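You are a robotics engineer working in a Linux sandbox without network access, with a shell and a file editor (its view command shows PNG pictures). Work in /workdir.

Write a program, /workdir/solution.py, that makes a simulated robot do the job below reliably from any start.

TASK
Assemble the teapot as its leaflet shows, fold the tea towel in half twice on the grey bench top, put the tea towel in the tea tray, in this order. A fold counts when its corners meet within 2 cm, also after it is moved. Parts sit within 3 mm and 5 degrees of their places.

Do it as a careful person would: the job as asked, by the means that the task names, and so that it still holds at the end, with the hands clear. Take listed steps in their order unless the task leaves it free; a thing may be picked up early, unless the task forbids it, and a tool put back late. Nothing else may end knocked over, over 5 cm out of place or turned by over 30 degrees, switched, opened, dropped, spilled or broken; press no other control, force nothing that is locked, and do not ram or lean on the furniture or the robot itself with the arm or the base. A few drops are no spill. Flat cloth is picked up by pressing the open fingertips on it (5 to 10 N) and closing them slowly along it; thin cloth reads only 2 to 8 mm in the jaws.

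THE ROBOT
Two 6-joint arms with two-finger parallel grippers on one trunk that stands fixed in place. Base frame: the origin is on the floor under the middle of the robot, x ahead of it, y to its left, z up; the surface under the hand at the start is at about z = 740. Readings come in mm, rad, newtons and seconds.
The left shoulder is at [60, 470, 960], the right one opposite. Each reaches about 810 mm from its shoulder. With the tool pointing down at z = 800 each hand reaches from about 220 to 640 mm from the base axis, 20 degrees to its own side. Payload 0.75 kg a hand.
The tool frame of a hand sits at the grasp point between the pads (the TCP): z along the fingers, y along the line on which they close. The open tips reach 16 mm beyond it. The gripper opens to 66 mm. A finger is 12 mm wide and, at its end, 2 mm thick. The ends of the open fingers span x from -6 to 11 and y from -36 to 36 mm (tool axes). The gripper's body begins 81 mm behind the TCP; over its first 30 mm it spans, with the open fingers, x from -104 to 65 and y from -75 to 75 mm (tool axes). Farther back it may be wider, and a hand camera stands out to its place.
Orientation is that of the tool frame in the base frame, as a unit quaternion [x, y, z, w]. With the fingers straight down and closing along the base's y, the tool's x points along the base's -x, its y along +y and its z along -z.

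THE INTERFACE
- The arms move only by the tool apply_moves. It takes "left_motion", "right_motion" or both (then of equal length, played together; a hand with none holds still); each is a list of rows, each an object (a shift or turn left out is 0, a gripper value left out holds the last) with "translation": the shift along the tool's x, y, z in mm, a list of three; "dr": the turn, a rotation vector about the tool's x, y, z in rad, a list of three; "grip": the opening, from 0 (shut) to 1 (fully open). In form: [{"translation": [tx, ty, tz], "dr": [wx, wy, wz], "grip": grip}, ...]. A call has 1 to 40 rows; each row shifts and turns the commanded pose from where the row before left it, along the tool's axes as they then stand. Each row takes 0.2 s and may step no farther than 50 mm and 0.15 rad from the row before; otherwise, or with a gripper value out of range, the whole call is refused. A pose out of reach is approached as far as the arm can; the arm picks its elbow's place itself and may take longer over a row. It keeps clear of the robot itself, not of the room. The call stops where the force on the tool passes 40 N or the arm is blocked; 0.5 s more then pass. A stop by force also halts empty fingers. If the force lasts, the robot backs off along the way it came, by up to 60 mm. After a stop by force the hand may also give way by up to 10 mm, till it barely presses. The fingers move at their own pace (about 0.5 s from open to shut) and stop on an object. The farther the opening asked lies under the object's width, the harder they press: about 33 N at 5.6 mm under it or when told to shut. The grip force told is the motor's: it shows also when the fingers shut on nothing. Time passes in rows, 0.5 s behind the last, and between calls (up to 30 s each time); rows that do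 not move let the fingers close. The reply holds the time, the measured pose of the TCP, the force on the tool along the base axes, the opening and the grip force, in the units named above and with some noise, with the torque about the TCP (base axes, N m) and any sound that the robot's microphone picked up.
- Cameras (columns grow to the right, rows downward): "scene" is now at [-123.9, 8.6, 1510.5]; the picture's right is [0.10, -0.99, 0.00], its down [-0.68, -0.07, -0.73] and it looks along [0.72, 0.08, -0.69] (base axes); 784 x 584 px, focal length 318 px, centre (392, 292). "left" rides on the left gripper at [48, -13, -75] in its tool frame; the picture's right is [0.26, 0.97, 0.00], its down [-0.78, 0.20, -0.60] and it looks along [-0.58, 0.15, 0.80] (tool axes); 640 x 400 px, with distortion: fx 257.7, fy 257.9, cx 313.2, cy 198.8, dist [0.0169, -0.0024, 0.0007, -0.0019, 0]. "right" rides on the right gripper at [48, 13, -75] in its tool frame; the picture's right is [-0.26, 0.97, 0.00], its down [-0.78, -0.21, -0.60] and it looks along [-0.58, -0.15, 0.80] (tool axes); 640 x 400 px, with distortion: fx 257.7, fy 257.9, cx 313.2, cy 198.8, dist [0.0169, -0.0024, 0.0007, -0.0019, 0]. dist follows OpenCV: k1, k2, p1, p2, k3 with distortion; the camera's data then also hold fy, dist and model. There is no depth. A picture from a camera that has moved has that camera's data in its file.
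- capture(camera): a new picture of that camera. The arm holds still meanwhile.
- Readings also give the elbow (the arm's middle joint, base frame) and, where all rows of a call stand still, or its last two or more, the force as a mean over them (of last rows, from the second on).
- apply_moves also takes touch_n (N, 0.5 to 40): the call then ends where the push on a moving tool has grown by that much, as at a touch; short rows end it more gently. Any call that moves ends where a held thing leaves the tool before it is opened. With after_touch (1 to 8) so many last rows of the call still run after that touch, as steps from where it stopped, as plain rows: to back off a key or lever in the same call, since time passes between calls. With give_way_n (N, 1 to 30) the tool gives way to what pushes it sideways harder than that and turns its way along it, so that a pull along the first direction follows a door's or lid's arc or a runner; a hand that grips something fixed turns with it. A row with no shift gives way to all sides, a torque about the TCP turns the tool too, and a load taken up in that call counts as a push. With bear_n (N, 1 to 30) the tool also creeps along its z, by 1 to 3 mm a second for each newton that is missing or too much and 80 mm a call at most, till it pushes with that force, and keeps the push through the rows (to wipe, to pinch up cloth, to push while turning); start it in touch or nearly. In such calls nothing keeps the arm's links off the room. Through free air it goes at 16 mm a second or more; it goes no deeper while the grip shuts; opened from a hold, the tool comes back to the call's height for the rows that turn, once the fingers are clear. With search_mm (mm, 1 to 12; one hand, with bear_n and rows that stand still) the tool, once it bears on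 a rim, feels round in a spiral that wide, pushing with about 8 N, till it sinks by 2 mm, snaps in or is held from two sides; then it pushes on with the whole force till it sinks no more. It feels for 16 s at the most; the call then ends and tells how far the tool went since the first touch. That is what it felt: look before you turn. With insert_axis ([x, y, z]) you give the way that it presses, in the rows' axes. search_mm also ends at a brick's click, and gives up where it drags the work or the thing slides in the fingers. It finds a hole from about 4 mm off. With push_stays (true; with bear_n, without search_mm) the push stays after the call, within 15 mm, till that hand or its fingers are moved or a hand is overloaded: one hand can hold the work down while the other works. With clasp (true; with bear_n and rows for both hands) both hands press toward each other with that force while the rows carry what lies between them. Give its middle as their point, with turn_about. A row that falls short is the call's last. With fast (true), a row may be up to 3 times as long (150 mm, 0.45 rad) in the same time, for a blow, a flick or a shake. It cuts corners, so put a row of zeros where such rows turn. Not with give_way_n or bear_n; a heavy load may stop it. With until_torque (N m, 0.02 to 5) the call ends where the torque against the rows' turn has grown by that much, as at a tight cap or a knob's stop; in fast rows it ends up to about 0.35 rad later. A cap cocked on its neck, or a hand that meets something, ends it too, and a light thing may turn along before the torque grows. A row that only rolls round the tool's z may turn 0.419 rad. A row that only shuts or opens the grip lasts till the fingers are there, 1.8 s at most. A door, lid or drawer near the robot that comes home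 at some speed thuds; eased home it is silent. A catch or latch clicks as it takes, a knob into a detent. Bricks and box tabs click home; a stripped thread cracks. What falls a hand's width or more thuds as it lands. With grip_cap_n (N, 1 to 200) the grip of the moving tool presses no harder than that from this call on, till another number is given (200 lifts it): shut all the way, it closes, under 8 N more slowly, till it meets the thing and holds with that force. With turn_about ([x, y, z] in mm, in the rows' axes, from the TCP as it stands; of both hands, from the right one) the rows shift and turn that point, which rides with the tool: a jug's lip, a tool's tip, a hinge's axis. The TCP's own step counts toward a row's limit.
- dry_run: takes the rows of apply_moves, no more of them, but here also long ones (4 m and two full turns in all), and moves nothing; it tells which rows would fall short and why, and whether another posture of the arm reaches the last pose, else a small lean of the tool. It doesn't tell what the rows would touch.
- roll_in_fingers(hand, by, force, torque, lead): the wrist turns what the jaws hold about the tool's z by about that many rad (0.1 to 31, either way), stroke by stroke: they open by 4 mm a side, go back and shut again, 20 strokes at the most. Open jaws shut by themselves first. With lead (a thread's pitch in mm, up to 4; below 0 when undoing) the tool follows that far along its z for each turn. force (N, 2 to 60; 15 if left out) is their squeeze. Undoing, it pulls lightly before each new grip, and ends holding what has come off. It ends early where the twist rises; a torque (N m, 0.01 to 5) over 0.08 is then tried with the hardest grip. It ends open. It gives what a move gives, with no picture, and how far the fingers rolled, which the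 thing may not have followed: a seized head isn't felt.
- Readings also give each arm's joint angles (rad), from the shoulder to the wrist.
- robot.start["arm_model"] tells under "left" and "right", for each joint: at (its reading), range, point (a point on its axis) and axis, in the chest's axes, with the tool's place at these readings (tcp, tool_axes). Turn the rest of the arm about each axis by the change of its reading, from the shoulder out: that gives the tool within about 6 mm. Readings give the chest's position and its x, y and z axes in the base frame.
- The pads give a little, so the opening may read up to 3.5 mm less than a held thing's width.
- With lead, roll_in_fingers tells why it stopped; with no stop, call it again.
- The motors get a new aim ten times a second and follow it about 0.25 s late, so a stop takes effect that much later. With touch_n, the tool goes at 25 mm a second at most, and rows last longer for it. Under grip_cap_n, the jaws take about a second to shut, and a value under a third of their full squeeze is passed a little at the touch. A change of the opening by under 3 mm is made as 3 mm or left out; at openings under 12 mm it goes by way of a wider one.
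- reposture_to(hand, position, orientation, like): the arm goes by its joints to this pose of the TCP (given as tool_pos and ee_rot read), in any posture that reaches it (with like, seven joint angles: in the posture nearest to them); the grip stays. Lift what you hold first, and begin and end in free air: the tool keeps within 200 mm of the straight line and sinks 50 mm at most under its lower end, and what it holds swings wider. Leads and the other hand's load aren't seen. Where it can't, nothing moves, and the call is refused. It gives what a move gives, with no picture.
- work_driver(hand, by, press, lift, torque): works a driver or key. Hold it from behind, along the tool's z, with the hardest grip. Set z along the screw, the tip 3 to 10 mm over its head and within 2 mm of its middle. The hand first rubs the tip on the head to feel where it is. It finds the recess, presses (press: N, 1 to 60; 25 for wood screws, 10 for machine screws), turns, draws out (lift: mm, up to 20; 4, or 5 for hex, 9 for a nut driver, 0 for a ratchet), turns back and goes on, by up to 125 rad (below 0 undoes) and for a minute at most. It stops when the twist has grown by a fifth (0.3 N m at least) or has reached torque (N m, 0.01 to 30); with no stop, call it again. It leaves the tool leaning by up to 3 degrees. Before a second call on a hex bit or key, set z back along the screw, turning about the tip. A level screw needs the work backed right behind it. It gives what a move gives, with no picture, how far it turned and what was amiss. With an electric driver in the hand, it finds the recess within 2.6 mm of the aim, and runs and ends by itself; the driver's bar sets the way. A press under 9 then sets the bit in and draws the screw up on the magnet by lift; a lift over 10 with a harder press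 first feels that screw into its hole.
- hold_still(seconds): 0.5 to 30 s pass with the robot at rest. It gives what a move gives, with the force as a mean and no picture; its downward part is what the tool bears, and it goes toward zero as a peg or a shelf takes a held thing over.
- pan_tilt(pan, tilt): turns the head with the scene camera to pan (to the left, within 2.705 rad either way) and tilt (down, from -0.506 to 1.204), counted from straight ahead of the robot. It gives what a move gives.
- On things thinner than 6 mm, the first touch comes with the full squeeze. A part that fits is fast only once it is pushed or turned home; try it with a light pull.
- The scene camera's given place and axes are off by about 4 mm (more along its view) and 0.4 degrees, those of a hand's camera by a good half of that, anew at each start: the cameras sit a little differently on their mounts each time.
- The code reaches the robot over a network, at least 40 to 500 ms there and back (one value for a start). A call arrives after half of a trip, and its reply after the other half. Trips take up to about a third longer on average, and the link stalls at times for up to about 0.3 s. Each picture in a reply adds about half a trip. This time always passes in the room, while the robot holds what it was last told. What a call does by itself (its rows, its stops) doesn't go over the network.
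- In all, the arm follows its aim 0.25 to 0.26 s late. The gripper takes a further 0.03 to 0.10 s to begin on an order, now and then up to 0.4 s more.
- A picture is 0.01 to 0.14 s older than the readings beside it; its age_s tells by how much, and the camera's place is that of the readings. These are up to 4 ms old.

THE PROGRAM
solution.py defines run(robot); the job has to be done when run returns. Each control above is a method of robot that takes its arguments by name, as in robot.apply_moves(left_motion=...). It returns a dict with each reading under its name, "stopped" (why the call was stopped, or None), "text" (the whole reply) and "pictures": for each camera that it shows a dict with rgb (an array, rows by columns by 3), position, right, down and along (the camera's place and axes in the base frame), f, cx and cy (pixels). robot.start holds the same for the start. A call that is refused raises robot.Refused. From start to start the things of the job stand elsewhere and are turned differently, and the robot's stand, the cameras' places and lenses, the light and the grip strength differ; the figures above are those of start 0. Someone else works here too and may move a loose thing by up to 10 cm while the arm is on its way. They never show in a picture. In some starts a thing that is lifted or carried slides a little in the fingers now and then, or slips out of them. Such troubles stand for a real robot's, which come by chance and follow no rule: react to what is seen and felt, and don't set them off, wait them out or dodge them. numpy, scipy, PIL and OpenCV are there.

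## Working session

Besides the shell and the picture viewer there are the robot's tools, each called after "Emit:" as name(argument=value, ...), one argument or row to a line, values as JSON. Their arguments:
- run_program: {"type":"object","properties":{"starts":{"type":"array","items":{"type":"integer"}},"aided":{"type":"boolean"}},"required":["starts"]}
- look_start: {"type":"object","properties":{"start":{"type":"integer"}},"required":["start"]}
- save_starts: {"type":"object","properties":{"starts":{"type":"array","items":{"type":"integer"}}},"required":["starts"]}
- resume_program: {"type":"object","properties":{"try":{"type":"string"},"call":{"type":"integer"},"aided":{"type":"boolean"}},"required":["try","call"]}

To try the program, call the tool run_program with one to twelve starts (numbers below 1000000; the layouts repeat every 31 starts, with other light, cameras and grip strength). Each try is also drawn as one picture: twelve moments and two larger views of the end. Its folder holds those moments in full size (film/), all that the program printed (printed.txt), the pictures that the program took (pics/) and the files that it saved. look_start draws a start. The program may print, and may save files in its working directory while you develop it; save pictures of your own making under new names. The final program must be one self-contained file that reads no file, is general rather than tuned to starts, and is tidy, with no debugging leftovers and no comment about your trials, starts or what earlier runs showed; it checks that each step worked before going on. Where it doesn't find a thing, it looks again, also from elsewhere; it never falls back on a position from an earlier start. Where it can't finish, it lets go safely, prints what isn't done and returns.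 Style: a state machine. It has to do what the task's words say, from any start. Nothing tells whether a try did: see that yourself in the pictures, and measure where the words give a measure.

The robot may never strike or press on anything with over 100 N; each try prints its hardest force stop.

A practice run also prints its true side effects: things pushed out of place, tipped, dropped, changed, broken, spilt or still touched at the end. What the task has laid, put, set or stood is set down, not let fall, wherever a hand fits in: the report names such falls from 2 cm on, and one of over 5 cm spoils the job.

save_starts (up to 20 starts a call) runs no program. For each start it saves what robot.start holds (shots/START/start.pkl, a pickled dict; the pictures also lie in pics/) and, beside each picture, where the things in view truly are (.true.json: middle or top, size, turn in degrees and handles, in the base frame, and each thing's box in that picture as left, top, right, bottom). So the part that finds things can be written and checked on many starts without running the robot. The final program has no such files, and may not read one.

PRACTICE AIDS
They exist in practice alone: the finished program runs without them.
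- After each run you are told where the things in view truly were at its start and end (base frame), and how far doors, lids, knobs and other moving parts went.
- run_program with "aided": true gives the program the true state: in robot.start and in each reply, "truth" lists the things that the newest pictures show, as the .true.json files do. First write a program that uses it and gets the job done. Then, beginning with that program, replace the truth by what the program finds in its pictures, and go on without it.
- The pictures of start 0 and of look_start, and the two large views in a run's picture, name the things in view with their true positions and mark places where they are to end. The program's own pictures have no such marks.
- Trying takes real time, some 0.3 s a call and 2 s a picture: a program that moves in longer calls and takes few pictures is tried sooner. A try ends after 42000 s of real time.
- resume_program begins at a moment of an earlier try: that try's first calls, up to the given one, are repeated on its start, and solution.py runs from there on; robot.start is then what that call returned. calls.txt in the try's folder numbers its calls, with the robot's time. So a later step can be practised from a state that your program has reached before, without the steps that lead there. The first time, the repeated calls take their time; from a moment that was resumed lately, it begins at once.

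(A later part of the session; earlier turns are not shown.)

```bash
cd /workdir && sed -n 561,1100p solution.py
```

```text
    @property
    def middle(self):
        return self.foot + self.axes[:, 2] * self.part.height / 2

    @property
    def tilt(self):
        return np.arccos(min(self.axes[2, 2], 1))

    def unscreened(self, points):
        shown = np.ones(len(points), bool)
        for part, (foot, axes) in self.screens.items():
            if part is not self.part:
                shown &= ~part.hides((points - foot) @ axes, (self.view.eye - foot) @ axes)
        return shown

    def lines(self):
        """The outline's points, their pixels and the normals there."""
        step = max(2 * self.distance / self.view.focal[0], self.part.radius / 12)
        outline = self.part.outline((self.view.eye - self.foot) @ self.axes, step)
        points, ahead = self.foot + np.array(outline) @ self.axes.T
        shown = self.unscreened(points)
        pixels = self.view.project(points[shown])
        return points[shown], pixels, normals_of(pixels, self.view.project(ahead[shown]))

    def search(self, reach):
        """Slide the part to where outline and colours match best, within so many pixels."""
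        view = self.view
        points, pixels, normals = self.lines()
        swatches, colours = self.part.swatches((view.eye - self.foot) @ self.axes)
        swatches = self.foot + swatches @ self.axes.T
        shown = self.unscreened(swatches)
        if len(points) < 10 or not shown.any():
            self.merit = self.share = 0.0
            return self
        shifts = np.mgrid[-reach:reach + 1, -reach:reach + 1].reshape(2, -1, 1).transpose(1, 2, 0)

        def mean_in_view(values, spots):
            clear = view.sample(view.clear, spots)
            return (values * clear).mean(1) / np.maximum(clear.mean(1), 0.45)

        match = view.sample(view.grain, pixels + shifts) * (normals @ [1, -1j]) ** 2
        spots = view.project(swatches[shown]) + shifts
        spread = [0.7, 0.22, 0.22] if view.arm else [0.4, 0.13, 0.13]
        misfit = length(np.nan_to_num(view.sample(view.colour, spots) - view.clipped(colours[shown])) / spread)
        merit = mean_in_view(match.real, pixels + shifts) * np.sqrt(mean_in_view(1 / (1 + misfit ** 2), spots))
        best = merit.argmax()
        self.merit, self.share = merit[best], view.sample(view.clear, pixels + shifts[best]).mean()
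        if self.merit > 0 and reach:
            middle = points.mean(0)
            self.foot = self.foot + view.cast(view.project(middle) + shifts[best], middle[2]) - middle
        return self

    def refine(self, rise=0.3, tip=0.2 * DEG):
        """Fit the outline to the edges. rise and tip: how far height and tilt may be off."""
        view = self.view
        stiffness = np.diag(1 / np.array([20, 20, rise, tip, tip]) ** 2)
        total = np.zeros(5)
        for reach in (4, 3, 3, 2, 2) if self.distance < 300 else (3, 2, 2, 2):
            points, pixels, normals = self.lines()
            clear = view.sample(view.clear, pixels)
            if clear.sum() < 10:
                break
            gaps, weights = view.nearest_edges(pixels, normals, reach)
            weights *= clear * 10 / clear.sum() / (1 + (3 * gaps / reach) ** 2)
            pivot = self.middle
            motions = [*np.eye(3), *(np.cross(axis, points - pivot) for axis in self.axes.T[:2])]
            slopes = np.array([((view.project(points + motion / 1000) - pixels) * normals).sum(1) * 1000
                               for motion in motions])
            step = np.linalg.solve(slopes * weights @ slopes.T + stiffness, slopes * weights @ gaps - stiffness @ total)
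            total += step
            turn = rot(self.axes[:, :2] @ step[3:])
            self.foot, self.axes = pivot + step[:3] + turn @ (self.foot - pivot), turn @ self.axes
        return self.search(0)

    def crispness(self):
        """The merit, weighed by how exactly the outline lies on edges."""
        _, pixels, normals = self.lines()
        clear = self.view.sample(self.view.clear, pixels)
        if clear.sum() < 10:
            return 0.0
        gaps, weights = self.view.nearest_edges(pixels, normals, 2)
        return self.merit * (weights / (1 + (2 * gaps) ** 2))[clear].mean()


def likeliest(view, part, guesses, reach, stray, screens=None):
    """The best sighting that grows out of these (pose, odds); stray is how far it may move from its guess."""
    def score(pose, odds):
        seen = Sighting(view, part, pose, screens).search(reach).refine(0.6, 0.5 * DEG)
        return (seen.crispness() + 0.04) * odds / (1 + (length(seen.foot - pose[0]) / stray) ** 2), seen

    scores = [score(*guess) for guess in guesses]
    return max(scores, key=lambda scored: scored[0])[1]


def as_held(view, part, hold, slides, swings):
    """The part in the fingers, which may have slid by so many mm or swung by so many degrees from its hold."""
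    tips, axes = tips_of(view.tool), view.tool[1]
    guesses = []
    for slide, swing in product((0, *slides), (0, *swings)):
        swung = axes @ rot_y(swing * DEG)
        pose = tips + swung @ (hold[0] - FINGERTIP) - slide * UP, swung @ hold[1]
        guesses.append((pose, (0.7 if slide else 1) * (0.6 if swing else 1)))
    return likeliest(view, part, guesses, 5, 3.0)


def fallen_poses(middle, count):
    """The strainer lying on its side over a point, in so many directions."""
    turns = [rot_z(2 * np.pi * k / count) @ rot_y(FALLEN) for k in range(count)]
    return [(middle + 27 * UP - STRAINER.height / 2 * axes[:, 2], axes) for axes in turns]


# ---------------------------------------------------------------- calibration

# The readings are truest with the tool pointing down at this place, counted from the shoulder.
MID_RANGE, MID_RANGE_ERROR = np.array([450.0, 0.0, -160.0]), np.array([1.0, 0.0, 0.3])
ARM_SPREAD = np.array([2.5 * DEG] * 6 + [5.0] * 3 + [0.5 * DEG] * 2)
SCENE_SPREAD = np.array([4.0] * 3 + [0.4 * DEG] * 3)


class Calibration:
    """The errors of both arms and of the scene camera, fitted to sightings of the parts and touches of the bench."""

    def __init__(self, arms, scene, found):
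        self.arms, self.scene, self.found = arms, scene, found
        self.sightings, self.touches = [], []
        self.feet = {s.part: s.foot for s in found}
        self.values = np.concatenate([np.zeros(29), *(s.foot[:2] for s in found)])

    def apply(self, values):
        self.values = values
        for arm, error in zip(self.arms, values[:22].reshape(2, 11) * ARM_SPREAD):
            arm.offset, arm.shoulder, arm.stand = error[:6], arm.given_shoulder + error[6:9], rot([*error[9:], 0])
        self.scene.correct(values[22:28] * SCENE_SPREAD)
        self.feet = {part: at_height(spot, BENCH) for part, spot in zip(self.feet, values[29:].reshape(-1, 2))}
        for view in {s.view for s in self.sightings}:
            view.follow_arm()

    def adjust(self):
        sightings = self.found + self.sightings
        seen = np.array([(s.foot + s.axes[:, 2] * s.part.height / 2 - s.eye) @ s.camera_axes for s in sightings])
        rays, ranges = unit(seen), length(seen)
        across = 0.5 + 0.0015 * ranges
        along = 1.5 + 0.002 * ranges ** 2 / [s.part.radius for s in sightings]

        def errors(values):
            self.apply(values)
            middles = [arm.forward(arm.angles(MID_RANGE, TOOL_DOWN) + arm.offset)[0] - arm.given_shoulder
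                       for arm in self.arms]
            gaps = [tips_of(arm.forward(joints + arm.offset))[2] - z for arm, joints, z in self.touches]
            misses = [(self.feet[s.part] + UP * s.part.height / 2 - s.view.eye) @ s.view.axes for s in sightings]
            misses -= seen * (1 + values[28] / 100)
            depth = (misses * rays).sum(1)
            misses = misses / across[:, None] + rays * (depth / along - depth / across)[:, None]
            misses /= (1 + (misses ** 2).sum(1, keepdims=True) / 4) ** 0.3
            return np.concatenate([values[:29], (middles - MID_RANGE - MID_RANGE_ERROR).ravel() / 0.8,
                                   2 * np.arcsinh(np.array(gaps) / 0.6), misses.ravel()])

        self.apply(least_squares(errors, self.values, max_nfev=12).x)

    def sight(self, view, reach, tip):
        view.follow_arm()
        poses = {part: (foot, UPRIGHT) for part, foot in self.feet.items()}
        near = [Sighting(view, part, pose, poses).search(reach) for part, pose in poses.items()
                if length(pose[0] - view.eye) < 650]
        fitted = [s.refine(30, tip) for s in near if s.merit > 0.25 and s.share > 0.7]
        return [s for s in fitted if s.merit > GOOD_MATCH]

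    def add_views(self, views):
        for view in views:
            known = sum(s.view.arm is view.arm for s in self.sightings)
            self.sightings += self.sight(view, 45 if known < 6 else 20, 2 * DEG)
            self.adjust()
        self.sightings = [s for view in views for s in self.sight(view, 10, 0.3 * DEG)]
        self.adjust()
        if any(sum(s.view.arm is arm for s in self.sightings) < 5 for arm in self.arms):
            raise StepFailed("a hand's camera saw too few parts to calibrate its arm")


# ---------------------------------------------------------------- what stands on the bench

RED, WOOD = (-0.21, 0.77, 0.09), (-0.31, 0.34, 0.33)
TOWEL_SIZE = np.array([282.0, 402.0])
CLOTH = 1.0
TRAY_FLOOR = BENCH + 6
SQUARE = np.array([[-1, -1, 1], [1, -1, 1], [1, 1, 1], [-1, 1, 1]])
TOWEL_SHAPE = SQUARE * [*TOWEL_SIZE / 2, 2]
TRAY_SHAPE = SQUARE * [132, 101, 14]
LEAFLET_SHAPE = np.array([[0, -210, 0], [145, -210, 265], [145, 210, 265], [0, 210, 0]])
# The middles of the leaflet's words and drawings, in hundredths of its width and height.
LEAFLET_PRINT = np.array([(15, 95), (45, 95), (70, 95), (14, 72), (38, 68), (62, 67), (86, 71),
                          (14, 42), (38, 38), (62, 39), (26, 14), (74, 15)])
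# The teapot's handle and spout: distance from its axis toward the handle, and height.
HANDLE = np.array([(68, 68), (80, 70), (93, 62), (95, 45), (90, 30), (75, 24)])
SPOUT = np.array([(-73, 32), (-81, 50), (-88, 68), (-95, 81)])
# Boxes round the hand, each from its lowest to its highest corner; for a finger, y counts outward from its pad.
FINGER_BOXES = np.array([[(-7, 0, 0), (12, 9, 16)], [(-14, 0, -20), (17, 18, 0)], [(-23, 0, -45), (22, 35, -20)],
                         [(-30, 0, -81), (22, 40, -45)]])
BODY_BOXES = np.array([[(-27, -75, -105), (24, 75, -81)], [(-104, -26, -135), (-30, 26, -95)],
                       [(24, -28, -95), (65, 28, -70)], [(-38, -38, -225), (38, 38, -105)]])
FOREARM_RADIUS = 45
DECK = np.mgrid[172:173, -700:701:25, BENCH:870:30].reshape(3, -1).T
# Nearer than this line the robot's deck hides the bench from the scene camera.
SIGHT_LINE = np.mgrid[232:233, -700:701:20, BENCH:BENCH + 1].reshape(3, -1).T


def likeness(view, colour):
    return np.exp(-(((view.colour - view.clipped(colour)) / [0.6, 0.22, 0.16]) ** 2).sum(2))


def along_sides(corners, count):
    shares = ((np.arange(count) + 0.5) / count)[:, None, None]
    return (corners + (np.roll(corners, -1, 0) - corners) * shares).reshape(-1, 3)


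def inset(corners, point):
    """How far a point lies inside a convex outline whose corners run anticlockwise."""
    inward = np.cross(UP, unit(np.roll(corners, -1, 0) - corners))
    return ((point - corners) * inward).sum(1).min()


def contrast(view, image, outlines, margin=4):
    """For each rectangle, how much higher the image is just inside than just outside its sides."""
    sides = np.roll(outlines, -1, -2) - outlines
    rim = outlines + np.multiply.outer(np.linspace(0.05, 0.95, 10), sides)
    inward = margin * unit(np.roll(sides, -1, -2))
    steps = view.sample(image, view.project(rim + inward)) - view.sample(image, view.project(rim - inward))
    return np.average(steps, (0, -1), weights=rim[..., 0] > SIGHT_LINE[0, 0])


def leaflet_match(view, outlines, margin=4):
    """For each rectangle, how like the leaflet it is; overexposed, only its print tells it from the bench."""
    ink = np.minimum(cv2.morphologyEx(view.tone[..., 2], cv2.MORPH_BLACKHAT, np.ones((35, 35))) / 0.4, 1)
    fine, coarse = (cv2.GaussianBlur(ink, (0, 0), blur) for blur in (2 + margin / 10, 12))
    left, right, top = np.moveaxis(outlines[..., [3, 0, 2], :], -2, 0)
    marks = np.array([left + ((right - left) * u + (top - left) * v) / 100 for u, v in LEAFLET_PRINT])
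    paper = contrast(view, np.clip(view.colour[..., 0] / 0.25, 0, 1), outlines, margin)
    return paper + 2 * view.sample(fine - coarse, view.project(marks)).mean(0)


def fit_rectangle(match, shape, nearest, most_turned):
    """The corners of the shape where it matches best on the bench."""
    guesses = np.mgrid[nearest:830:30, -720:721:30, -most_turned:most_turned + 1:10].reshape(3, -1).T
    for margin in (30, 12, 6, 4):
        outlines = np.array([shape @ rot_z(yaw * DEG).T + [x, y, BENCH] for x, y, yaw in guesses])
        best = match(outlines, margin).argmax()
        guesses = guesses[best] + np.mgrid[-4:5, -4:5, -4:5].reshape(3, -1).T * [1, 1, 0.3] * margin / 4
    return outlines[best]


def handle_bearing(view, foot):
    angles = np.arange(0, 360, 2) * DEG
    match = 0
    for line, colour in ((HANDLE, GREEN), (SPOUT, CREAM)):
        points = np.array([foot + line[:, :1] * direction(angle) + line[:, 1:] * UP for angle in angles])
        beside = ~TEAPOT.hides(points.reshape(-1, 3) - foot + 150 * unit(points.reshape(-1, 3) - view.eye),
                               view.eye - foot).reshape(len(angles), -1)
        match += ((view.sample(likeness(view, colour), view.project(points)) - 0.3) * beside).sum(1)
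    return angles[(match + np.roll(match, 1) + np.roll(match, -1)).argmax()]


def surface(part, handle=0.0):
    """Points all over a part, in its own frame."""
    circle = np.array([direction(angle) for angle in np.arange(0, 360, 20) * DEG])
    points = [r * circle + z * UP for r, z in part.section[:part.section[:, 1].argmax() + 1]] + [[part.height * UP]]
    if part is TEAPOT:
        points += [[(r + 7 * np.sign(r)) * direction(handle) + (z + 7) * UP for r, z in (*HANDLE, *SPOUT)]]
    return np.concatenate(points)


class Bench:
    """Where things were last seen, and how much room they leave."""

    def __init__(self):
        self.feet = {}
        self.fallen = {}    # the axes of a part that lies on its side
        self.handle = 0.0
        self.towel = self.tray = self.leaflet = None

    @property
    def poses(self):
        return {part: (foot, self.fallen.get(part, UPRIGHT)) for part, foot in self.feet.items()}

    def note(self, part, foot, axes):
        self.feet[part] = foot
        self.fallen.pop(part, None)
        if axes[2, 2] < np.cos(FALLEN / 2):
            self.fallen[part] = axes

    def read_flat_things(self, view):
        cloth = cv2.morphologyEx(likeness(view, RED), cv2.MORPH_CLOSE, np.ones((15, 15)))
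        for name, match, *sought in (("towel", partial(contrast, view, cloth), TOWEL_SHAPE, 250, 85),
                                     ("tray", partial(contrast, view, likeness(view, WOOD)), TRAY_SHAPE, 250, 85),
                                     ("leaflet", partial(leaflet_match, view), LEAFLET_SHAPE, 550, 25)):
            found, known = fit_rectangle(match, *sought), getattr(self, name)
            if match(found) > max(0.2, 0 if known is None else match(known)):
                setattr(self, name, found)

    def scan(self, view, part, height=BENCH):
        """The best match for a part with its foot at this height, anywhere but in the leaflet's drawings."""
        cells = np.mgrid[230:880:80, -720:900:100, height:height + 0.5].reshape(3, -1).T
        reaches = (60 * view.focal[0] / np.maximum((cells - view.eye) @ view.axes[:, 2], 300)).astype(int)
        found = [Sighting(view, part, (cell, UPRIGHT)).search(reach)
                 for cell, reach, shown in zip(cells, reaches, view.shows(cells)) if shown]
        rays = self.leaflet - view.eye
        hidden = (view.eye + rays * (BENCH - view.eye[2]) / np.minimum(rays[:, 2:], -20)) * [1, 1, 0]
        found = sorted((seen for seen in found if inset(hidden, seen.foot) < 0), key=lambda seen: -seen.merit)
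        return max((seen.search(2).refine() for seen in found[:4]), key=lambda seen: seen.merit)

    def find_stray(self, view, earlier, part):
        """Where a lost part may lie: the spot that is neither bare bench nor as it was in an earlier picture."""
        grid = np.mgrid[200:900:2.5, -600:760:2.5, BENCH:BENCH + 1][..., 0].transpose(1, 2, 0)
        now, then = view.colour_at(grid), earlier.colour_at(grid)
        change = length(now - np.clip(now, cv2.erode(then, np.ones((5, 5))), cv2.dilate(then, np.ones((5, 5)))))
        known = np.zeros(view.clear.shape, np.uint8)
        for points in (self.leaflet, *(foot + surface(other, self.handle)
                                       for other, foot in self.feet.items() if other is not part)):
            cv2.fillConvexPoly(known, cv2.convexHull(view.project(points).astype(np.int32)), 1)
        free = view.sample(cv2.dilate(known, np.ones((7, 7))), view.project(grid)) == 0
        new = np.clip(np.minimum(change, length(now)) / 0.1 - 0.4, 0, 1) * free * view.shows(grid) * earlier.shows(grid)
        _, share, _, spot = cv2.minMaxLoc(cv2.GaussianBlur(new, (0, 0), 10))
        if share < 0.4:
            raise StepFailed(f"the {part.name} is not to be seen")
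        return self.on_top(view.cast(view.project(grid[spot[::-1]]), BENCH + 5))

    def on_top(self, point):
        """The point put on the bench, the flat towel or the tray's floor, whichever is there."""
        on_tray, on_towel = (inset(outline, point) > 0 for outline in (self.tray, self.towel))
        return at_height(point, TRAY_FLOOR if on_tray else BENCH + CLOTH * on_towel)

    def open_spots(self, clearance, *without):
        """Points among the things, on the bare bench or well inside the flat towel, so far from each of them."""
        near = cKDTree(self.obstacles(*without)[:, :2])
        taken = np.array([*self.tray, *self.leaflet, *self.feet.values()])[:, 1]
        grid = np.mgrid[290:620:30, taken.min():taken.max():30, BENCH:BENCH + 1].reshape(3, -1).T
        return [self.on_top(spot) for spot in grid
                if abs(inset(self.towel, spot)) > 45 and inset(self.tray, spot) < 0
                and near.query(spot[:2])[0] > clearance]

    def footprints(self):
        """Points round everything that the towel has to keep away from."""
        circle = np.array([direction(angle) for angle in np.arange(0, 360, 10) * DEG])
        return np.concatenate([SIGHT_LINE, along_sides(self.tray, 15), self.tray, along_sides(self.leaflet, 20),
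                               self.leaflet, self.feet[BASE] + (BASE.radius + 2) * circle])

    def obstacles(self, *without):
        low, high = self.leaflet[[0, 3]], self.leaflet[[1, 2]]
        points = [DECK, along_sides(self.tray, 12) + 4 * UP]
        points += [along_sides(low + (high - low) * share, 15)[::2] for share in np.linspace(0, 1, 12)]
        points += [along_sides(self.leaflet, 15)]
        points += [foot + surface(part, self.handle) @ axes.T
                   for part, (foot, axes) in self.poses.items() if part not in without]
        return np.concatenate(points)


def hand_boxes(opening):
    return np.sort(np.concatenate([*on_fingers(FINGER_BOXES, opening), BODY_BOXES]), axis=1)


def hand_points(pose, opening):
    """Points all over the hand."""
    shares = np.mgrid[0:1:5j, 0:1:7j, 0:1:4j].reshape(3, -1).T
    return pose[0] + np.concatenate([low + (high - low) * shares for low, high in hand_boxes(opening)]) @ pose[1].T


def room(arm, pose, opening, obstacles):
    """The least distance from the hand and forearm to the obstacles."""
    points = (obstacles - pose[0]) @ pose[1]
    gaps = [length(points - np.clip(points, low, high)).min() for low, high in hand_boxes(opening)]
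    elbow, wrist = arm.chain(arm.inverse(pose))[:2]
    shares = np.clip((obstacles - elbow) @ (wrist - elbow) / FOREARM ** 2, 0, 1)
    return min(*gaps, length(obstacles - elbow - shares[:, None] * (wrist - elbow)).min() - FOREARM_RADIUS)


def tool_axes(heading, lean, slant=0.0):
    """The fingers point down, leaning toward the heading and slanting to its right, and close across it."""
    return rot_z(heading) @ rot_y(-lean) @ TOOL_DOWN @ rot([slant, 0, 0])


def route(arm, goal, obstacles, load=None, step=30.0):
    """A path to the goal that rises only as far as needed. load: points of a held thing, in the tool frame."""
    near = cKDTree(obstacles)

    def free(pose):
        if load is not None:
            points = pose[0] + load @ pose[1].T
            # The soft arm dips on its way, and a load that brushes the towel rucks it up.
            if points[:, 2].min() < BENCH + 38 or near.query(points)[0].min() < 15:
                return False
        return room(arm, pose, arm.opening, obstacles) > 18

    line = arm.line(goal, step)
    line = [arm.pose] + (arm.sweep(goal, len(line)) if any(map(arm.cramped, line)) else line)
    lifts = np.array([next((lift for lift in range(0, 300, 15) if free(raised(pose, lift))), 300) for pose in line])
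    lifts = np.minimum(np.maximum.accumulate(lifts), np.maximum.accumulate(lifts[::-1])[::-1])
    lifts = np.max([lifts, np.append(lifts[1:], 0), np.append(0, lifts[:-1])], axis=0)
    path = line[:1]
    for pose in [*map(raised, line, lifts), goal]:
        if len(path) == 1 or not all(map(np.allclose, pose, path[-1])):
            path += arm.line(pose, 1.4 * step, path[-1])
    return path[1:]


# ---------------------------------------------------------------- holding the parts

# tips: height of the fingertips' lower corners on the part; aside: their distance from its axis;
# width: what they close on; gap: their opening beforehand; squeeze: their force in N;
# seat: height of its foot in the finished teapot; depth: how far it sinks in there; socket: the part that takes it.
Fit = namedtuple("Fit", "tips aside width gap squeeze seat depth socket")
FITS = {DISH: Fit(2.0, 0, 48.0, 64, 25, 6.0, 5, BASE),
        TEALIGHT: Fit(4.0, 0, 38.0, 54, 20, 10.0, 9, DISH),
        RING: Fit(27.0, 47.3, 3.4, 26, 25, 6.0, 7, BASE),
        TEAPOT: Fit(81.0, 0, 57.8, 66, 200, 45.0, 6, RING),
        STRAINER: Fit(53.0, 0, 58.0, 66, 20, 82.0, 55, TEAPOT),
        LID: Fit(16.0, 0, 17.4, 40, 20, 141.0, 8, STRAINER)}
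LEANS = np.array([*range(0, 51, 5), 53, 56, 59, 62]) * DEG


def grasp_pose(arm, part, foot, axes):
    fit = FITS[part]
    return tips_at(foot + (fit.tips + 6 * abs(axes[2, 0])) * UP + arm.sign * fit.aside * axes[:, 1], axes)


def collar_grasp(pose, axes):
    """The hand's pose with its jaws round the collar of the strainer, whichever way that lies."""
    return tips_at(pose[0] + 61 * pose[1][:, 2] + 9 * axes[:, 2], axes)


def on_edge(spot, axes):
    """The pose of the tilted strainer with the edge of its foot on a spot."""
    return spot + STRAINER.section[1, 0] * length(axes[:2, 2]) * UP, axes


def vantage(pose):
    """The pose from which the hand's camera sees well what the hand would hold at the given pose."""
    point, axes = pose
    return point + at_height(-45 * axes[:, 2], 50) + 20 * unit(at_height(axes[:, 0], 0)), axes


def hold_cost(arm, part, pose, obstacles):
    """How awkward it is to hold a part in this pose; infinite if it will not do."""
    poses = pose, vantage(pose), raised(pose, FITS[part].depth + 20)
    body, fingers = (pose[0][2] - BENCH + (boxes * pose[1][2]).min(1).sum(1).min()
                     for boxes in (BODY_BOXES, hand_boxes(FITS[part].gap)))
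    if body < 5 or fingers < -2 or not all(arm.reaches(each, margin=0.5) for each in poses):
        return np.inf
    gap = min(room(arm, each, FITS[part].gap, obstacles) for each in poses[:2])
    return 3 * max(20 - gap, 0) + 60 * (not all(map(arm.reaches, poses))) if gap > 4 else np.inf


def best_hold(arm, part, foot, lean, obstacles, headings=None, favourite=None):
    """The cost of the handiest hold on an upright part at a place, and its tool axes."""
    straight = bearing(foot - arm.shoulder) if favourite is None else favourite
    best = np.inf, None
    for heading in straight + np.arange(-135, 136, 15) * DEG if headings is None else headings:
        pose = grasp_pose(arm, part, foot, tool_axes(heading, lean))
        cost = (abs(lean) + 0.2 * abs(wrap(heading - straight))) / DEG + hold_cost(arm, part, pose, obstacles)
        if cost < best[0]:
            best = cost, pose[1]
    return best


# ---------------------------------------------------------------- looking and getting about

OVER_ALL = TEAPOT.height + 30   # At this height the fingers clear every loose part, wherever it has been put.


class Worker(Rig):
    """The robot with its cameras and what it knows of the bench."""

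    def __init__(self, robot):
        super().__init__(robot)
        self.bench = Bench()
        self.scene_error = np.zeros(6)
        self.first_scene = None

    def nearer_arm(self, point):
        return min(self.arms, key=lambda arm: length(arm.shoulder - point))

    def picture(self, camera):
        return self.robot.capture(camera=camera)["pictures"][camera]

    def hand_view(self, arm):
        return View(self.picture(arm.side), arm)

    def overview(self, attempt=0):
        """The bench in the scene camera, with the hands out of the way and the head turned anew at each attempt."""
        self.park(*self.arms)
        self.robot.pan_tilt(pan=(0.05, 0.35, -0.15)[attempt % 3], tilt=0.88)
        view = View(self.picture("scene"))
        view.correct(self.scene_error)
        self.bench.read_flat_things(view)
        return view

    def travel(self, arm, goal, part=None, load=None, step=35.0):
        others = [hand_points(other.pose, other.opening) for other in self.arms if other is not arm]
        self.follow({arm: route(arm, goal, np.concatenate([self.bench.obstacles(part), *others]), load, step)})

    def park(self, *arms):
        """Take the hands up, back toward their shoulders, and aside."""
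        ways = {}
        for arm in arms:
            if not arm.parked:
                point = arm.pose[0]
                out = at_height(point - arm.shoulder, 0)
                high = at_height(arm.shoulder + unit(out) * min(length(out), 430), max(point[2], 1030))
                ways[arm] = [raised(arm.pose, np.clip(1000 - point[2], 0, 120)),
                             *((spot, arm.facing(spot)) for spot in (high, arm.rest))]
        if ways:
            self.together(*in_step(ways), step=40)

    def survey_pictures(self, arm, targets, swing):
        """Pictures of each target from two sides, with the joint angles at which they were taken."""
        shots = []
        for index, target in enumerate(targets):
            for side, best in ((1, 25), (-1, 50))[::(-1) ** index]:
                heading = bearing(target - arm.shoulder) + side * swing
                for slant in sorted(range(10, 70, 5), key=lambda slant: abs(slant - best - 1)):
                    axes = tool_axes(heading, min(slant - 25, 25) * DEG)
                    eye = at_height(target, 1010) - direction(heading) * (1010 - target[2]) * np.tan(slant * DEG)
                    pose = eye - axes @ arm.mount[0], axes
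                    ahead = (eye - arm.shoulder) @ direction(bearing(target - arm.shoulder))
                    if ahead > 160 and arm.reaches(pose) and room(arm, pose, MAX_OPENING, self.bench.obstacles()) > 40:
                        self.travel(arm, pose)
                        shots.append((self.picture(arm.side), arm.joints))
                        break
        self.park(arm)
        return shots

    def feel_bench(self, arm):
        """Touch down lightly at spots far apart; returns the joint angles and the height at each."""
        obstacles = self.bench.obstacles()
        poses = [tips_at(spot, arm.facing(spot)) for spot in self.bench.open_spots(60)]
        poses = [pose for pose in poses if arm.reaches(raised(pose, OVER_ALL)) and arm.reaches(pose)
                 and room(arm, pose, MAX_OPENING, obstacles) > 20]
        touches, visited = [], [arm.shoulder * [1, 2, 1]]
        for _ in range(min(4, len(poses))):
            pose = max(poses, key=lambda pose: length(pose[0] - visited).min())
            self.travel(arm, raised(pose, OVER_ALL))
            self.move(arm, raised(pose, 5), step=5)
```

```bash
cd /workdir && sed -n 1101,1620p solution.py
```

```text
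            self.press([arm], 8)
            touches.append((arm, arm.joints, tips_of(pose)[2]))
            visited.append(pose[0])
            self.move(arm, raised(pose, 30), raised(pose, OVER_ALL), step=10)
        self.park(arm)
        return touches

    def survey(self, attempt):
        """Find everything, and calibrate both arms on the parts."""
        self.grip(self.arms, MAX_OPENING)
        bench, scene = self.bench, self.overview(attempt)
        if any(outline is None for outline in (bench.towel, bench.tray, bench.leaflet)):
            raise StepFailed("the tea towel, the tea tray or the leaflet is not to be seen")
        found = [bench.scan(scene, part) for part in PARTS]
        missing = [s.part.name for s in found if s.merit < GOOD_MATCH]
        if missing:
            raise StepFailed("not to be seen: " + ", ".join(missing))
        bench.feet = {s.part: s.foot for s in found}
        bench.handle = handle_bearing(scene, bench.feet[TEAPOT])
        views = []
        for arm in self.arms:
            targets = sorted(bench.feet.values(), key=lambda foot: length(foot - arm.shoulder))[:3 + attempt]
            shots = self.survey_pictures(arm, targets, (35 - 20 * attempt) * DEG)
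            if len(shots) < 3:
                raise StepFailed(f"too few places for the {arm.side} hand to look from")
            calibrate_mount(arm, [picture for picture, _ in shots])
            views += [View(picture, arm, joints) for picture, joints in shots]
        calibration = Calibration(self.arms, scene, found)
        calibration.add_views(views)
        for arm in self.arms:
            calibration.touches += self.feel_bench(arm)
        calibration.adjust()
        bench.feet, self.scene_error, self.first_scene = calibration.feet, scene.error, scene
        bench.read_flat_things(scene)


# ---------------------------------------------------------------- assembling the teapot

class Assembly:
    """Puts the teapot together on its base, part by part."""

    def __init__(self, worker):
        self.worker, self.bench = worker, worker.bench
        self.built = [BASE]
        self.part = DISH            # the part in hand, or about to be taken
        self.arm = None             # the arm that handles it
        self.axes = None            # the tool's axes for taking it and for putting it down
        self.seen = None            # the last sighting of it from close by
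        self.hold = None            # its foot and axes in the tool frame
        self.goal = None            # where it is to stand, unless that is its seat

    @property
    def builder(self):
        return self.worker.nearer_arm(self.bench.feet[BASE])

    @property
    def seat(self):
        fit = FITS[self.part]
        # The play in the seat is used to keep the stack over the middle of the base.
        socket, base = self.bench.feet[fit.socket if fit.socket in self.built else BASE], self.bench.feet[BASE]
        off = at_height(socket - base, 0)
        return at_height(socket - off * min(1.1 / (length(off) + 1e-6), 1), base[2] + fit.seat)

    @property
    def landmark(self):
        """The part by which the stack is best recognised."""
        return [part for part in self.built if part.radius > 40][-1]

    def sighting(self, view, part, reach, screens=None):
        poses = self.bench.poses
        return Sighting(view, part, poses[part], {**poses, **(screens or {})}).search(reach)

    def shift_stack(self, foot):
        shift = at_height(foot - self.bench.feet[self.landmark], 0)
        self.bench.feet.update({part: self.bench.feet[part] + shift for part in self.built})

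    def look_for(self, scene, part):
        """The part as the scene camera shows it: near its last place, or else anywhere on the bench."""
        seen = self.sighting(scene, part, 3).refine()
        if seen.merit < GOOD_MATCH:
            seen = self.bench.scan(scene, part, self.bench.feet[part][2] if part in self.built else BENCH)
        if seen.merit < GOOD_MATCH:
            raise StepFailed(f"the {part.name} is not to be seen")
        return seen

    def find_stack(self, scene):
        foot = self.look_for(scene, self.landmark).foot
        if length(foot - self.bench.feet[self.landmark]) > 7:
            self.shift_stack(foot)
        self.bench.handle = handle_bearing(scene, self.bench.feet[TEAPOT])

    def note_standing(self, seen):
        if seen.part is self.part and length(seen.foot - self.seat) < 20:
            self.bench.note(seen.part, self.seat, UPRIGHT)
        else:
            seen = Sighting(seen.view, seen.part, (self.bench.on_top(seen.foot), UPRIGHT)).search(3).refine()
            self.bench.note(seen.part, seen.foot, seen.axes)

    def find_fallen(self, scene):
        """Find the strainer, the one part that is tall enough to tip over and roll away."""
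        spot = self.bench.find_stray(scene, self.worker.first_scene, STRAINER)
        seen = likeliest(scene, STRAINER, [(pose, 1) for pose in fallen_poses(spot, 24)], 5, 40, self.bench.poses)
        if seen.merit < FAIR_MATCH:
            raise StepFailed("the strainer is not to be seen")
        self.bench.note(STRAINER, seen.foot, seen.axes)

    def find_hidden(self, part):
        """Look with the hands' cameras where the part was, and where the teapot hides the bench from the head."""
        worker, feet, found = self.worker, self.bench.feet, []

        def plausible(seen):
            return seen.merit > 0.5 and seen.distance < 560 and all(
                length((seen.foot - foot)[:2]) > part.radius + other.radius - 8
                for other, foot in feet.items() if other is not part)

        worker.grip(worker.arms, MAX_OPENING)
        for spot in (feet[part], feet[TEAPOT] + 130 * direction(bearing(feet[TEAPOT]))):
            arm = worker.nearer_arm(spot)
            for picture, joints in worker.survey_pictures(arm, [at_height(spot, BENCH)], 35 * DEG):
                found.append(self.bench.scan(View(picture, arm, joints), part))
        if not any(map(plausible, found)):
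            raise StepFailed(f"the {part.name} is not to be seen")
        self.note_standing(max(filter(plausible, found), key=lambda seen: seen.merit))

    def find_loose(self, scene, part):
        """Find a part that stands in sight, has fallen over or is hidden."""
        with suppress(StepFailed):
            return self.note_standing(self.look_for(scene, part))
        if part is STRAINER:
            with suppress(StepFailed):
                return self.find_fallen(scene)
        return self.find_hidden(part)

    def look_around(self, scene):
        """Find the stack and the loose parts anew, beginning with what may hide the others."""
        if TEAPOT not in self.built:
            self.find_loose(scene, TEAPOT)
        self.find_stack(scene)
        for part in (RING, DISH, TEALIGHT, LID, STRAINER):
            if part not in self.built:
                self.find_loose(scene, part)

    def check_complete(self, scene):
        self.find_stack(scene)
        if length(self.look_for(scene, LID).foot - self.bench.feet[LID]) > 12:
            raise StepFailed("the lid is not on the teapot")

    def holds(self, arm, start, end, onto):
        """The cost and the tool axes at both ends for taking the part from one place to another."""
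        part, bench = self.part, self.bench
        around, beside = bench.obstacles(part, *(onto if start[2] > BENCH + 4 else [])), bench.obstacles(part, *onto)
        best = np.inf, None, None
        for lean in LEANS:
            if 2 * lean / DEG > best[0]:
                break
            across = bench.handle + np.array([90, -90]) * DEG if part is TEAPOT else None
            cost, pick = best_hold(arm, part, start, lean, around, across)
            if pick is not None:
                # With handle and spout in line with the robot, the teapot leaves most room beside it.
                favourite = -arm.sign * 90 * DEG if part is TEAPOT else None
                more, place = best_hold(arm, part, end, lean, beside, favourite=favourite)
                if cost + more < best[0]:
                    best = cost + more, pick, place
        return best

    def hemmed_in(self, part):
        """Whether the teapot, once it stands on the warmer, would leave the hand little room at this part."""
        foot, base = self.bench.feet[part], self.bench.feet[BASE]
        teapot = [base + FITS[TEAPOT].seat * UP + surface(TEAPOT, handle) for handle in (0, np.pi)]
        obstacles = np.concatenate([self.bench.obstacles(part, TEAPOT), *teapot])
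        return length(foot - base) < 220 and all(best_hold(self.builder, part, foot, lean, obstacles)[0] > 35
                                                 for lean in LEANS)

    def handy_spots(self):
        """Free spots for the part, those that suit the builder first."""
        spots = [spot for spot in self.bench.open_spots(80, self.part)
                 if abs(spot[1]) < 250 and length(spot - self.bench.feet[BASE]) > 230]
        return sorted(spots, key=lambda spot: abs(length((spot - self.builder.shoulder)[:2]) - 520) + 0.1 * spot[0])

    def plan(self):
        """Choose the part, the arm and the hold: straight to the seat, or else to a spot that suits the builder."""
        due = PARTS[len(self.built)]
        self.part = next(filter(self.hemmed_in, (STRAINER, LID)), due) if due is TEAPOT else due
        if self.part in self.bench.fallen:
            return self.plan_righting()
        self.arm, self.goal, foot, cost = self.builder, None, self.bench.feet[self.part], np.inf
        if self.part is due:
            cost, *self.axes = self.holds(self.arm, foot, self.seat, self.built)
            if cost < 100 or length(foot - self.seat) < 20 and cost < np.inf:
                return
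        giver = self.worker.nearer_arm(foot)
        for spot in self.handy_spots():
            first, *axes = self.holds(giver, foot, spot, [])
            if first < cost and self.holds(self.builder, spot, self.seat, self.built)[0] < min(cost, 120):
                self.arm, self.goal, self.axes = giver, spot, axes
                return
        if cost == np.inf:
            raise StepFailed(f"no hand can take the {self.part.name} to its place")

    def plan_righting(self):
        """Choose a hold on the fallen strainer that leans toward its foot, so that a turn of the wrist stands it up.

        Where there is none, the strainer is first laid down on a better spot.
        """
        pose, obstacles, holds = self.bench.poses[STRAINER], self.bench.obstacles(STRAINER), []
        for arm, way, lean, roll in product(self.worker.arms, (1, -1), np.arange(-45, 61, 5) * DEG,
                                            np.arange(-40, 41, 20) * DEG):
            pick = rot(roll * pose[1][:, 2]) @ tool_axes(bearing(-way * pose[1][:, 2]), way * lean)
            cost = hold_cost(arm, STRAINER, collar_grasp(pose, pick), obstacles) + 100 * (lean < 0)
            if cost < np.inf:
                holds.append((cost + (abs(lean - FALLEN / 2) + abs(roll)) / DEG, arm, pick, way, lean))
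        holds.sort(key=lambda hold: hold[0])
        for (_, arm, pick, way, lean), spot in product(holds, self.handy_spots()[:25]):
            turn = np.clip(lean + 45 * DEG, 60 * DEG, FALLEN) if lean >= 0 else 0
            for aside in (0, 30, -30, 60, -60, 90, -90) if turn or way > 0 else (135, -135, 105, -105, 75, -75):
                place = tool_axes(bearing(spot - arm.shoulder) + aside * DEG, way * (lean - turn))
                landing = on_edge(spot, place @ pick.T @ pose[1])
                if hold_cost(arm, STRAINER, collar_grasp(landing, place), obstacles) < 20:
                    self.arm, self.goal, self.axes = arm, spot, [pick, place]
                    return
        raise StepFailed("no hand can stand the strainer up")

    def unseated_poses(self):
        """The ways in which the part may rest on the rim of its seat: level, or with one side sunk in."""
        depth = min(FITS[self.part].depth, 9)
        angle = depth / (2 * self.part.section[1, 0])
        return [(self.seat + depth * UP, UPRIGHT),
                *((self.seat + depth / 2 * UP, rot(angle * direction(k * 45 * DEG))) for k in range(8))]

    def wedged_poses(self):
        """The ways in which the strainer may stick aslant in the teapot's mouth."""
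        return [(self.seat + 46 * UP - 4 * direction(angle), rot(20 * DEG * direction(angle + 90 * DEG)))
                for angle in np.arange(0, 360, 15) * DEG]

    def find_part(self, reach):
        """The part as the hand's camera sees it, where it should be."""
        (foot, axes), view = self.bench.poses[self.part], self.worker.hand_view(self.arm)
        middle, guesses = foot + self.part.height / 2 * axes[:, 2], [((foot, UPRIGHT), 1)]
        on_stack = length((foot - self.seat)[:2]) < 20
        if self.part in self.bench.fallen:
            spot = self.bench.on_top(middle)
            guesses = [(pose, 1) for pose in ((spot, UPRIGHT), *fallen_poses(spot, 60))]
        elif on_stack:
            guesses = [((self.seat, UPRIGHT), 1)] + [(pose, 0.9) for pose in self.unseated_poses()]
        seen = likeliest(view, self.part, guesses, reach, 25, self.bench.poses)
        if on_stack and self.part is STRAINER and seen.merit < 0.5:
            guesses = [(pose, 1) for pose in self.wedged_poses()]
            wedged = likeliest(view, STRAINER, guesses, reach, 25, self.bench.poses).refine(5, 5 * DEG)
            seen = max(seen, wedged, key=lambda each: each.merit)
        if seen.merit < (FAIR_MATCH if length(seen.middle - middle) < 8 else GOOD_MATCH):
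            raise StepFailed(f"the {self.part.name} is not where it was")
        self.bench.note(self.part, seen.foot, seen.axes)
        self.seen = seen

    def holding(self):
        return self.hold is not None and self.arm.opening > max(FITS[self.part].width - 6, 1.0)

    def over_seat(self):
        """Whether the hand is where a part that left it would have dropped onto its seat."""
        if self.hold is None:
            return False
        point, axes = self.arm.pose
        return length((point + axes @ self.hold[0] - self.seat)[:2]) < 15

    def check_hold(self, slides=(2.5, 5, 8), swings=(-6, 6, -13, 13)):
        """See that the part is in the fingers, and how far it has slid or swung in them."""
        if not self.holding():
            raise StepFailed(f"the {self.part.name} is not in the fingers")
        view = self.worker.hand_view(self.arm)
        seen, axes = as_held(view, self.part, self.hold, slides, swings), view.tool[1]
        if seen.merit > FAIR_MATCH:
            self.hold = (seen.foot - view.tool[0]) @ axes, axes.T @ seen.axes
        return seen

    def approach(self):
        """Look at the part from close by; returns whether it lies the way that the hold was planned for."""
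        worker, arm, part = self.worker, self.arm, self.part
        worker.park(*(other for other in worker.arms if other is not arm))
        worker.grip([arm], MAX_OPENING, grip_cap_n=FITS[part].squeeze)
        pose = self.bench.poses[part]
        worker.travel(arm, vantage(self.grasp(pose)))
        self.find_part(30)
        return length(self.seen.axes[:, 2] - pose[1][:, 2]) < (8 if part in self.bench.fallen else 30) * DEG

    def grasp(self, pose):
        """The hand's pose on the part in this pose. The fingertips stay above the rim of the seat."""
        fit, (foot, axes) = FITS[self.part], pose
        if self.part in self.bench.fallen:
            return collar_grasp(pose, self.axes[0])
        if length((foot - self.seat)[:2]) < 20:
            foot = at_height(foot, max(foot[2], self.seat[2] + fit.depth + 1.5 - fit.tips))
        return grasp_pose(self.arm, self.part, foot + fit.tips * (axes[:, 2] - UP), self.axes[0])

    def pick(self):
        worker, arm, seen, fit = self.worker, self.arm, self.seen, FITS[self.part]
        grasp = self.grasp((seen.foot, seen.axes))
        worker.grip([arm], fit.gap)
        clear = raised(grasp, self.part.height - fit.tips + 5)
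        worker.move(arm, raised(clear, 18), raised(clear, 8), step=12)
        worker.settle(arm, clear, 1.5, 4)
        worker.settle(arm, grasp, 1.2, 4)
        worker.grip([arm], *np.linspace(fit.gap, fit.width, 4)[1:], 0, grip_cap_n=fit.squeeze)
        point, axes = arm.pose
        foot, axis = (seen.foot - point) @ axes, seen.axes[:, 2] @ axes
        squared = rot(np.cross(axis, unit(axis * [1, 0, 1])))   # The jaws centre the part and square it up.
        self.hold = np.array([foot[0], -arm.sign * fit.aside, foot[2]]), squared @ axes.T @ seen.axes
        worker.shift(arm, (14 + fit.depth * (seen.foot[2] > BENCH + 4)) * UP, step=6)
        self.check_hold()

    def holding_at(self, foot):
        """The pose that has the held part upright on this point; the fallen strainer rocks upright by itself."""
        axes = self.axes[1]
        if self.part in self.bench.fallen:
            foot = on_edge(foot, axes @ self.hold[1])[0]
        else:
            axes = rot(np.cross(axes @ self.hold[1][:, 2], UP)) @ axes
        return foot - axes @ self.hold[0], axes

    def carry_to(self, pose):
        load = self.hold[0] + surface(self.part, self.bench.handle) @ self.hold[1].T
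        self.worker.travel(self.arm, pose, self.part, load, step=20)

    def carry(self):
        """Take the part over its seat, and see on the way whether the stack still stands where it did."""
        arm, fit = self.arm, FITS[self.part]
        above = raised(self.holding_at(self.seat), fit.depth + 20)
        back, aside = unit(at_height(above[1][:, 0], 0)), above[1][:, 1]
        obstacles = self.bench.obstacles(self.part)
        shifts = [30 * back + 30 * UP, 150 * back, 110 * aside + 40 * UP, -110 * aside + 40 * UP, 200 * back + 80 * UP]
        for shift in shifts[self.part is TEAPOT:]:
            pose = above[0] + shift, above[1]
            if arm.reaches(pose) and room(arm, pose, arm.opening, obstacles) > 15:
                self.carry_to(pose)
                held = self.check_hold()
                seen = self.sighting(held.view, self.landmark, 30, {self.part: (held.foot, held.axes)}).refine()
                if seen.merit > 0.35:
                    if length(seen.foot - self.bench.feet[self.landmark]) > 3.5 or fit.socket is BASE:
                        self.shift_stack(seen.foot)
                    self.carry_to(raised(self.holding_at(self.seat), fit.depth + 20))
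                    return
        raise StepFailed(f"the {self.landmark.name} is not where it was")

    def release(self, foot):
        worker, arm, fit = self.worker, self.arm, FITS[self.part]
        with suppress(StepFailed):      # Fingers that open against the rim of the seat are already off the part.
            worker.grip([arm], fit.width + 4, min(fit.width + 14, MAX_OPENING))
        self.bench.note(self.part, foot, arm.pose[1] @ self.hold[1])
        self.hold = None
        if self.part is TEAPOT:
            self.bench.handle += bearing(self.axes[1][:, 0]) - bearing(self.axes[0][:, 0])
        point, axes = arm.pose
        worker.shift(arm, 25 * UP, step=6)
        worker.grip([arm], MAX_OPENING)
        worker.move(arm, vantage((point + fit.aside * (0.5 * UP - arm.sign * axes[:, 1]), axes)))

    def set_down(self):
        """Stand the part on the spot from which it is to be taken anew."""
        self.carry_to(raised(self.holding_at(self.goal), 18))
        self.check_hold()
        with suppress(StepFailed):      # A stop this low means that the part already rests on something.
            self.worker.move(self.arm, self.holding_at(self.goal), step=4)
        self.release(self.goal)

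    def put_back(self):
        """Stand the held part on the free spot that is nearest to where it came from."""
        bench, lean = self.bench, np.arcsin(-self.axes[1][2, 0])
        headings = [bearing(-self.axes[0][:, 0])] if self.part is TEAPOT else None
        spots = bench.open_spots(self.part.radius + 40, self.part)
        for spot in sorted(spots, key=lambda spot: length(spot - bench.feet[self.part])):
            axes = best_hold(self.arm, self.part, spot, lean, bench.obstacles(self.part), headings)[1]
            if axes is not None:
                self.goal, self.axes[1] = spot, axes
                return self.set_down()
        raise StepFailed(f"there is no spot to put the {self.part.name} down")

    def enter(self, foot, height, radius):
        """Lower the part to a height over this point; if it rests on the rim, circle until it finds the mouth.

        Returns how much too high it has stayed.
        """
        worker, arm = self.worker, self.arm
        point, axes = inside = raised(self.holding_at(foot), height)
        worker.settle(arm, raised(inside, FITS[self.part].depth + 3 - height), 1.0, 5)
        worker.move(arm, inside, step=2)
        if arm.pose[0][2] > point[2] + 2:
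            worker.follow({arm: [(point + radius * min(4 - 4 * t, 1) * direction(6 * np.pi * t), axes)
                                 for t in np.linspace(0, 1, 22)]})
        return arm.pose[0][2] - point[2]

    def insert(self, radius):
        """Lower the part into its seat as far as the fingers may follow; returns whether it was let go there."""
        worker, arm, fit = self.worker, self.arm, FITS[self.part]
        held = self.check_hold(swings=())   # The rim below could be taken for the foot of a part that has swung.
        home, cocked = self.holding_at(self.seat), False
        lowest = max(self.seat[2] + fit.depth + 0.5 - tips_of(home)[2] + 6 * abs(home[1][2, 0]), 0)
        if self.part is STRAINER:
            # The teapot's mouth has no lead-in, and where the foot catches on it the strainer swings in the fingers.
            teapot = self.sighting(held.view, TEAPOT, 8, {STRAINER: (held.foot, held.axes)}).refine()
            mouth = at_height(teapot.foot, self.seat[2]) if teapot.merit > GOOD_MATCH else self.seat
            excess = self.enter(mouth, fit.depth - 7, radius)
            cocked = self.check_hold((), np.outer((-1, 1), np.arange(3, 22, 3)).ravel()).tilt > 5 * DEG
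            entered = excess < 2.5 and not cocked
            if entered:
                worker.settle(arm, raised(home, fit.depth - 18), 4, 4)
                worker.settle(arm, raised(home, lowest), 4, 5)
        else:
            entered = self.enter(self.seat, lowest, radius) < (2.5 if radius < 2 else 14 - lowest)
        if entered:
            self.release(self.seat)
        else:
            worker.move(arm, raised(home, fit.depth + 20), step=4)
        if cocked:
            raise StepFailed("the strainer has swung in the fingers")
        return entered

    def check_seat(self):
        """Whether the part was seen to sit level in its seat; if so, it counts as built."""
        part, seen = self.part, self.seen
        if seen.merit < GOOD_MATCH or length(seen.foot - self.seat) > 20:
            return False
        if self.landmark is BASE:
            base = self.sighting(seen.view, BASE, 8).refine()
            if base.merit > GOOD_MATCH:
                self.shift_stack(base.foot)
        if seen.tilt > 2.5 * DEG or abs(seen.foot[2] - self.seat[2]) > 2 or length(seen.foot - self.seat) > 5:
            return False
        self.bench.feet[part] = at_height(seen.foot, self.seat[2])
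        self.built.append(part)
        return True


# ---------------------------------------------------------------- seeing the towel

FLAT, STRIP, PACKET = (402.0, 282.0), (402.0, 134.0), (196.0, 136.0)


class Cloth(namedtuple("Cloth", "middle angle size ridge splay", defaults=[0.0, 0.0])):
    """The towel as a rectangle. ridge: how much of its length is rucked up; splay: how far its layers fan out.

    Seen along its angle, the first crease is its left side and the second its near end.
    """

    @property
    def along(self):
        return direction(self.angle)

    @property
    def across(self):
        return direction(self.angle + np.pi / 2)

    def point(self, along, across, height=0.0):
        return self.middle + along * self.along + across * self.across + height * UP

    def corner(self, along, across):
        return self.point(along * self.size[0] / 2, across * self.size[1] / 2)

    def shifted(self, by):
        return self._replace(middle=self.middle + at_height(by, 0))

    def is_near(self, other, distance, angle):
        return (length(self.middle - other.middle) < distance and abs(wrap(self.angle - other.angle)) < angle
                and self.ridge < 6)

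    def clearance(self, points):
        """The distance to the nearest of the points; below zero where one lies under the cloth."""
        beyond = abs((points - self.middle) @ rot_z(self.angle))[:, :2] - np.array(self.size) / 2
        return (length(np.maximum(beyond, 0)) + np.minimum(beyond.max(1), 0)).min()


def redness(view, points):
    """How much the towel's red shows at a grid of points, from -1 to 1, and 0 where they are hidden."""
    share = (view.colour_at(points) @ [0, 1, -1]) / (view.clipped(RED) @ [0, 1, -1])
    return (np.clip(share / 0.37 - 1, -1, 1) * view.shows(points)).astype(np.float32)


def towel_outline(view, height):
    """Points round the largest patch of the towel's colour, taken to lie at this height."""
    grid = np.mgrid[160:900:2, -680:680:2, height:height + 0.5][..., 0].transpose(1, 2, 0)
    red = cv2.morphologyEx((redness(view, grid) > 0.2).astype(np.uint8), cv2.MORPH_OPEN, np.ones((3, 3)))
    outlines = cv2.findContours(cv2.morphologyEx(red, cv2.MORPH_CLOSE, np.ones((27, 27))), cv2.RETR_EXTERNAL,
                                cv2.CHAIN_APPROX_NONE)[0]
    if not outlines:
        raise StepFailed("the tea towel is not to be seen")
    columns, rows = max(outlines, key=cv2.contourArea)[:, 0].T
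    return grid[rows, columns]


def find_towel(view, bench, angle):
    """The towel in the shape that its outline has, facing the nearer way to this angle."""
    floor = TRAY_FLOOR if inset(bench.tray, towel_outline(view, BENCH + 4).mean(0)) > 25 else BENCH
    points = towel_outline(view, floor + 4)[:, :2].astype(np.float32)
    middle, sides, turn = cv2.minAreaRect(points)
    turn = (turn + 90 * (sides[0] < sides[1])) * DEG
    filled = cv2.contourArea(points) / (np.prod(sides) + 1)
    for size in (FLAT, STRIP, PACKET):
        cloth = Cloth(at_height(middle, floor + CLOTH), angle + wrap(turn - angle, np.pi), size)
        excess = np.sort(sides)[::-1] - size
        if size == FLAT and points[:, 0].min() < SIGHT_LINE[0, 0]:
            hidden = np.clip(6 - excess[1], 0, 60)
            cloth, excess = cloth.shifted(-hidden / 2 * cloth.across), excess + [0, hidden]
        if size == STRIP:
            cloth = cloth._replace(ridge=np.clip(3 - excess[0], 0, 60))
        if filled > 0.7 and excess.min() + cloth.ridge > -25 and excess.max() < 60:
            return cloth._replace(splay=min(sides) - FLAT[1] / 2)
    raise StepFailed("the tea towel does not lie smooth")


def find_corner(view, cloth, along, across, reach=30, height=1.0, least=0.55):
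    """The cloth moved so that this corner of it lies where the picture shows it."""
    deep, wide, margin = 20, 45, 12
    wedge = np.pad(np.ones((deep, wide), np.float32), (margin, 0), constant_values=-1)
    steps = np.mgrid[-reach - margin:reach + deep, -reach - margin:reach + wide].transpose(1, 2, 0) + 0.5
    inward = np.array([-along * cloth.along, -across * cloth.across])
    red = redness(view, cloth.corner(along, across) + height * UP + steps @ inward)
    _, merit, _, spot = cv2.minMaxLoc(cv2.matchTemplate(red, wedge, cv2.TM_CCORR) / wedge.size)
    best = cloth.shifted((np.array(spot[::-1]) - reach) @ inward)
    if merit < least:
        raise StepFailed("a corner of the tea towel is not where it was")
    return best
```

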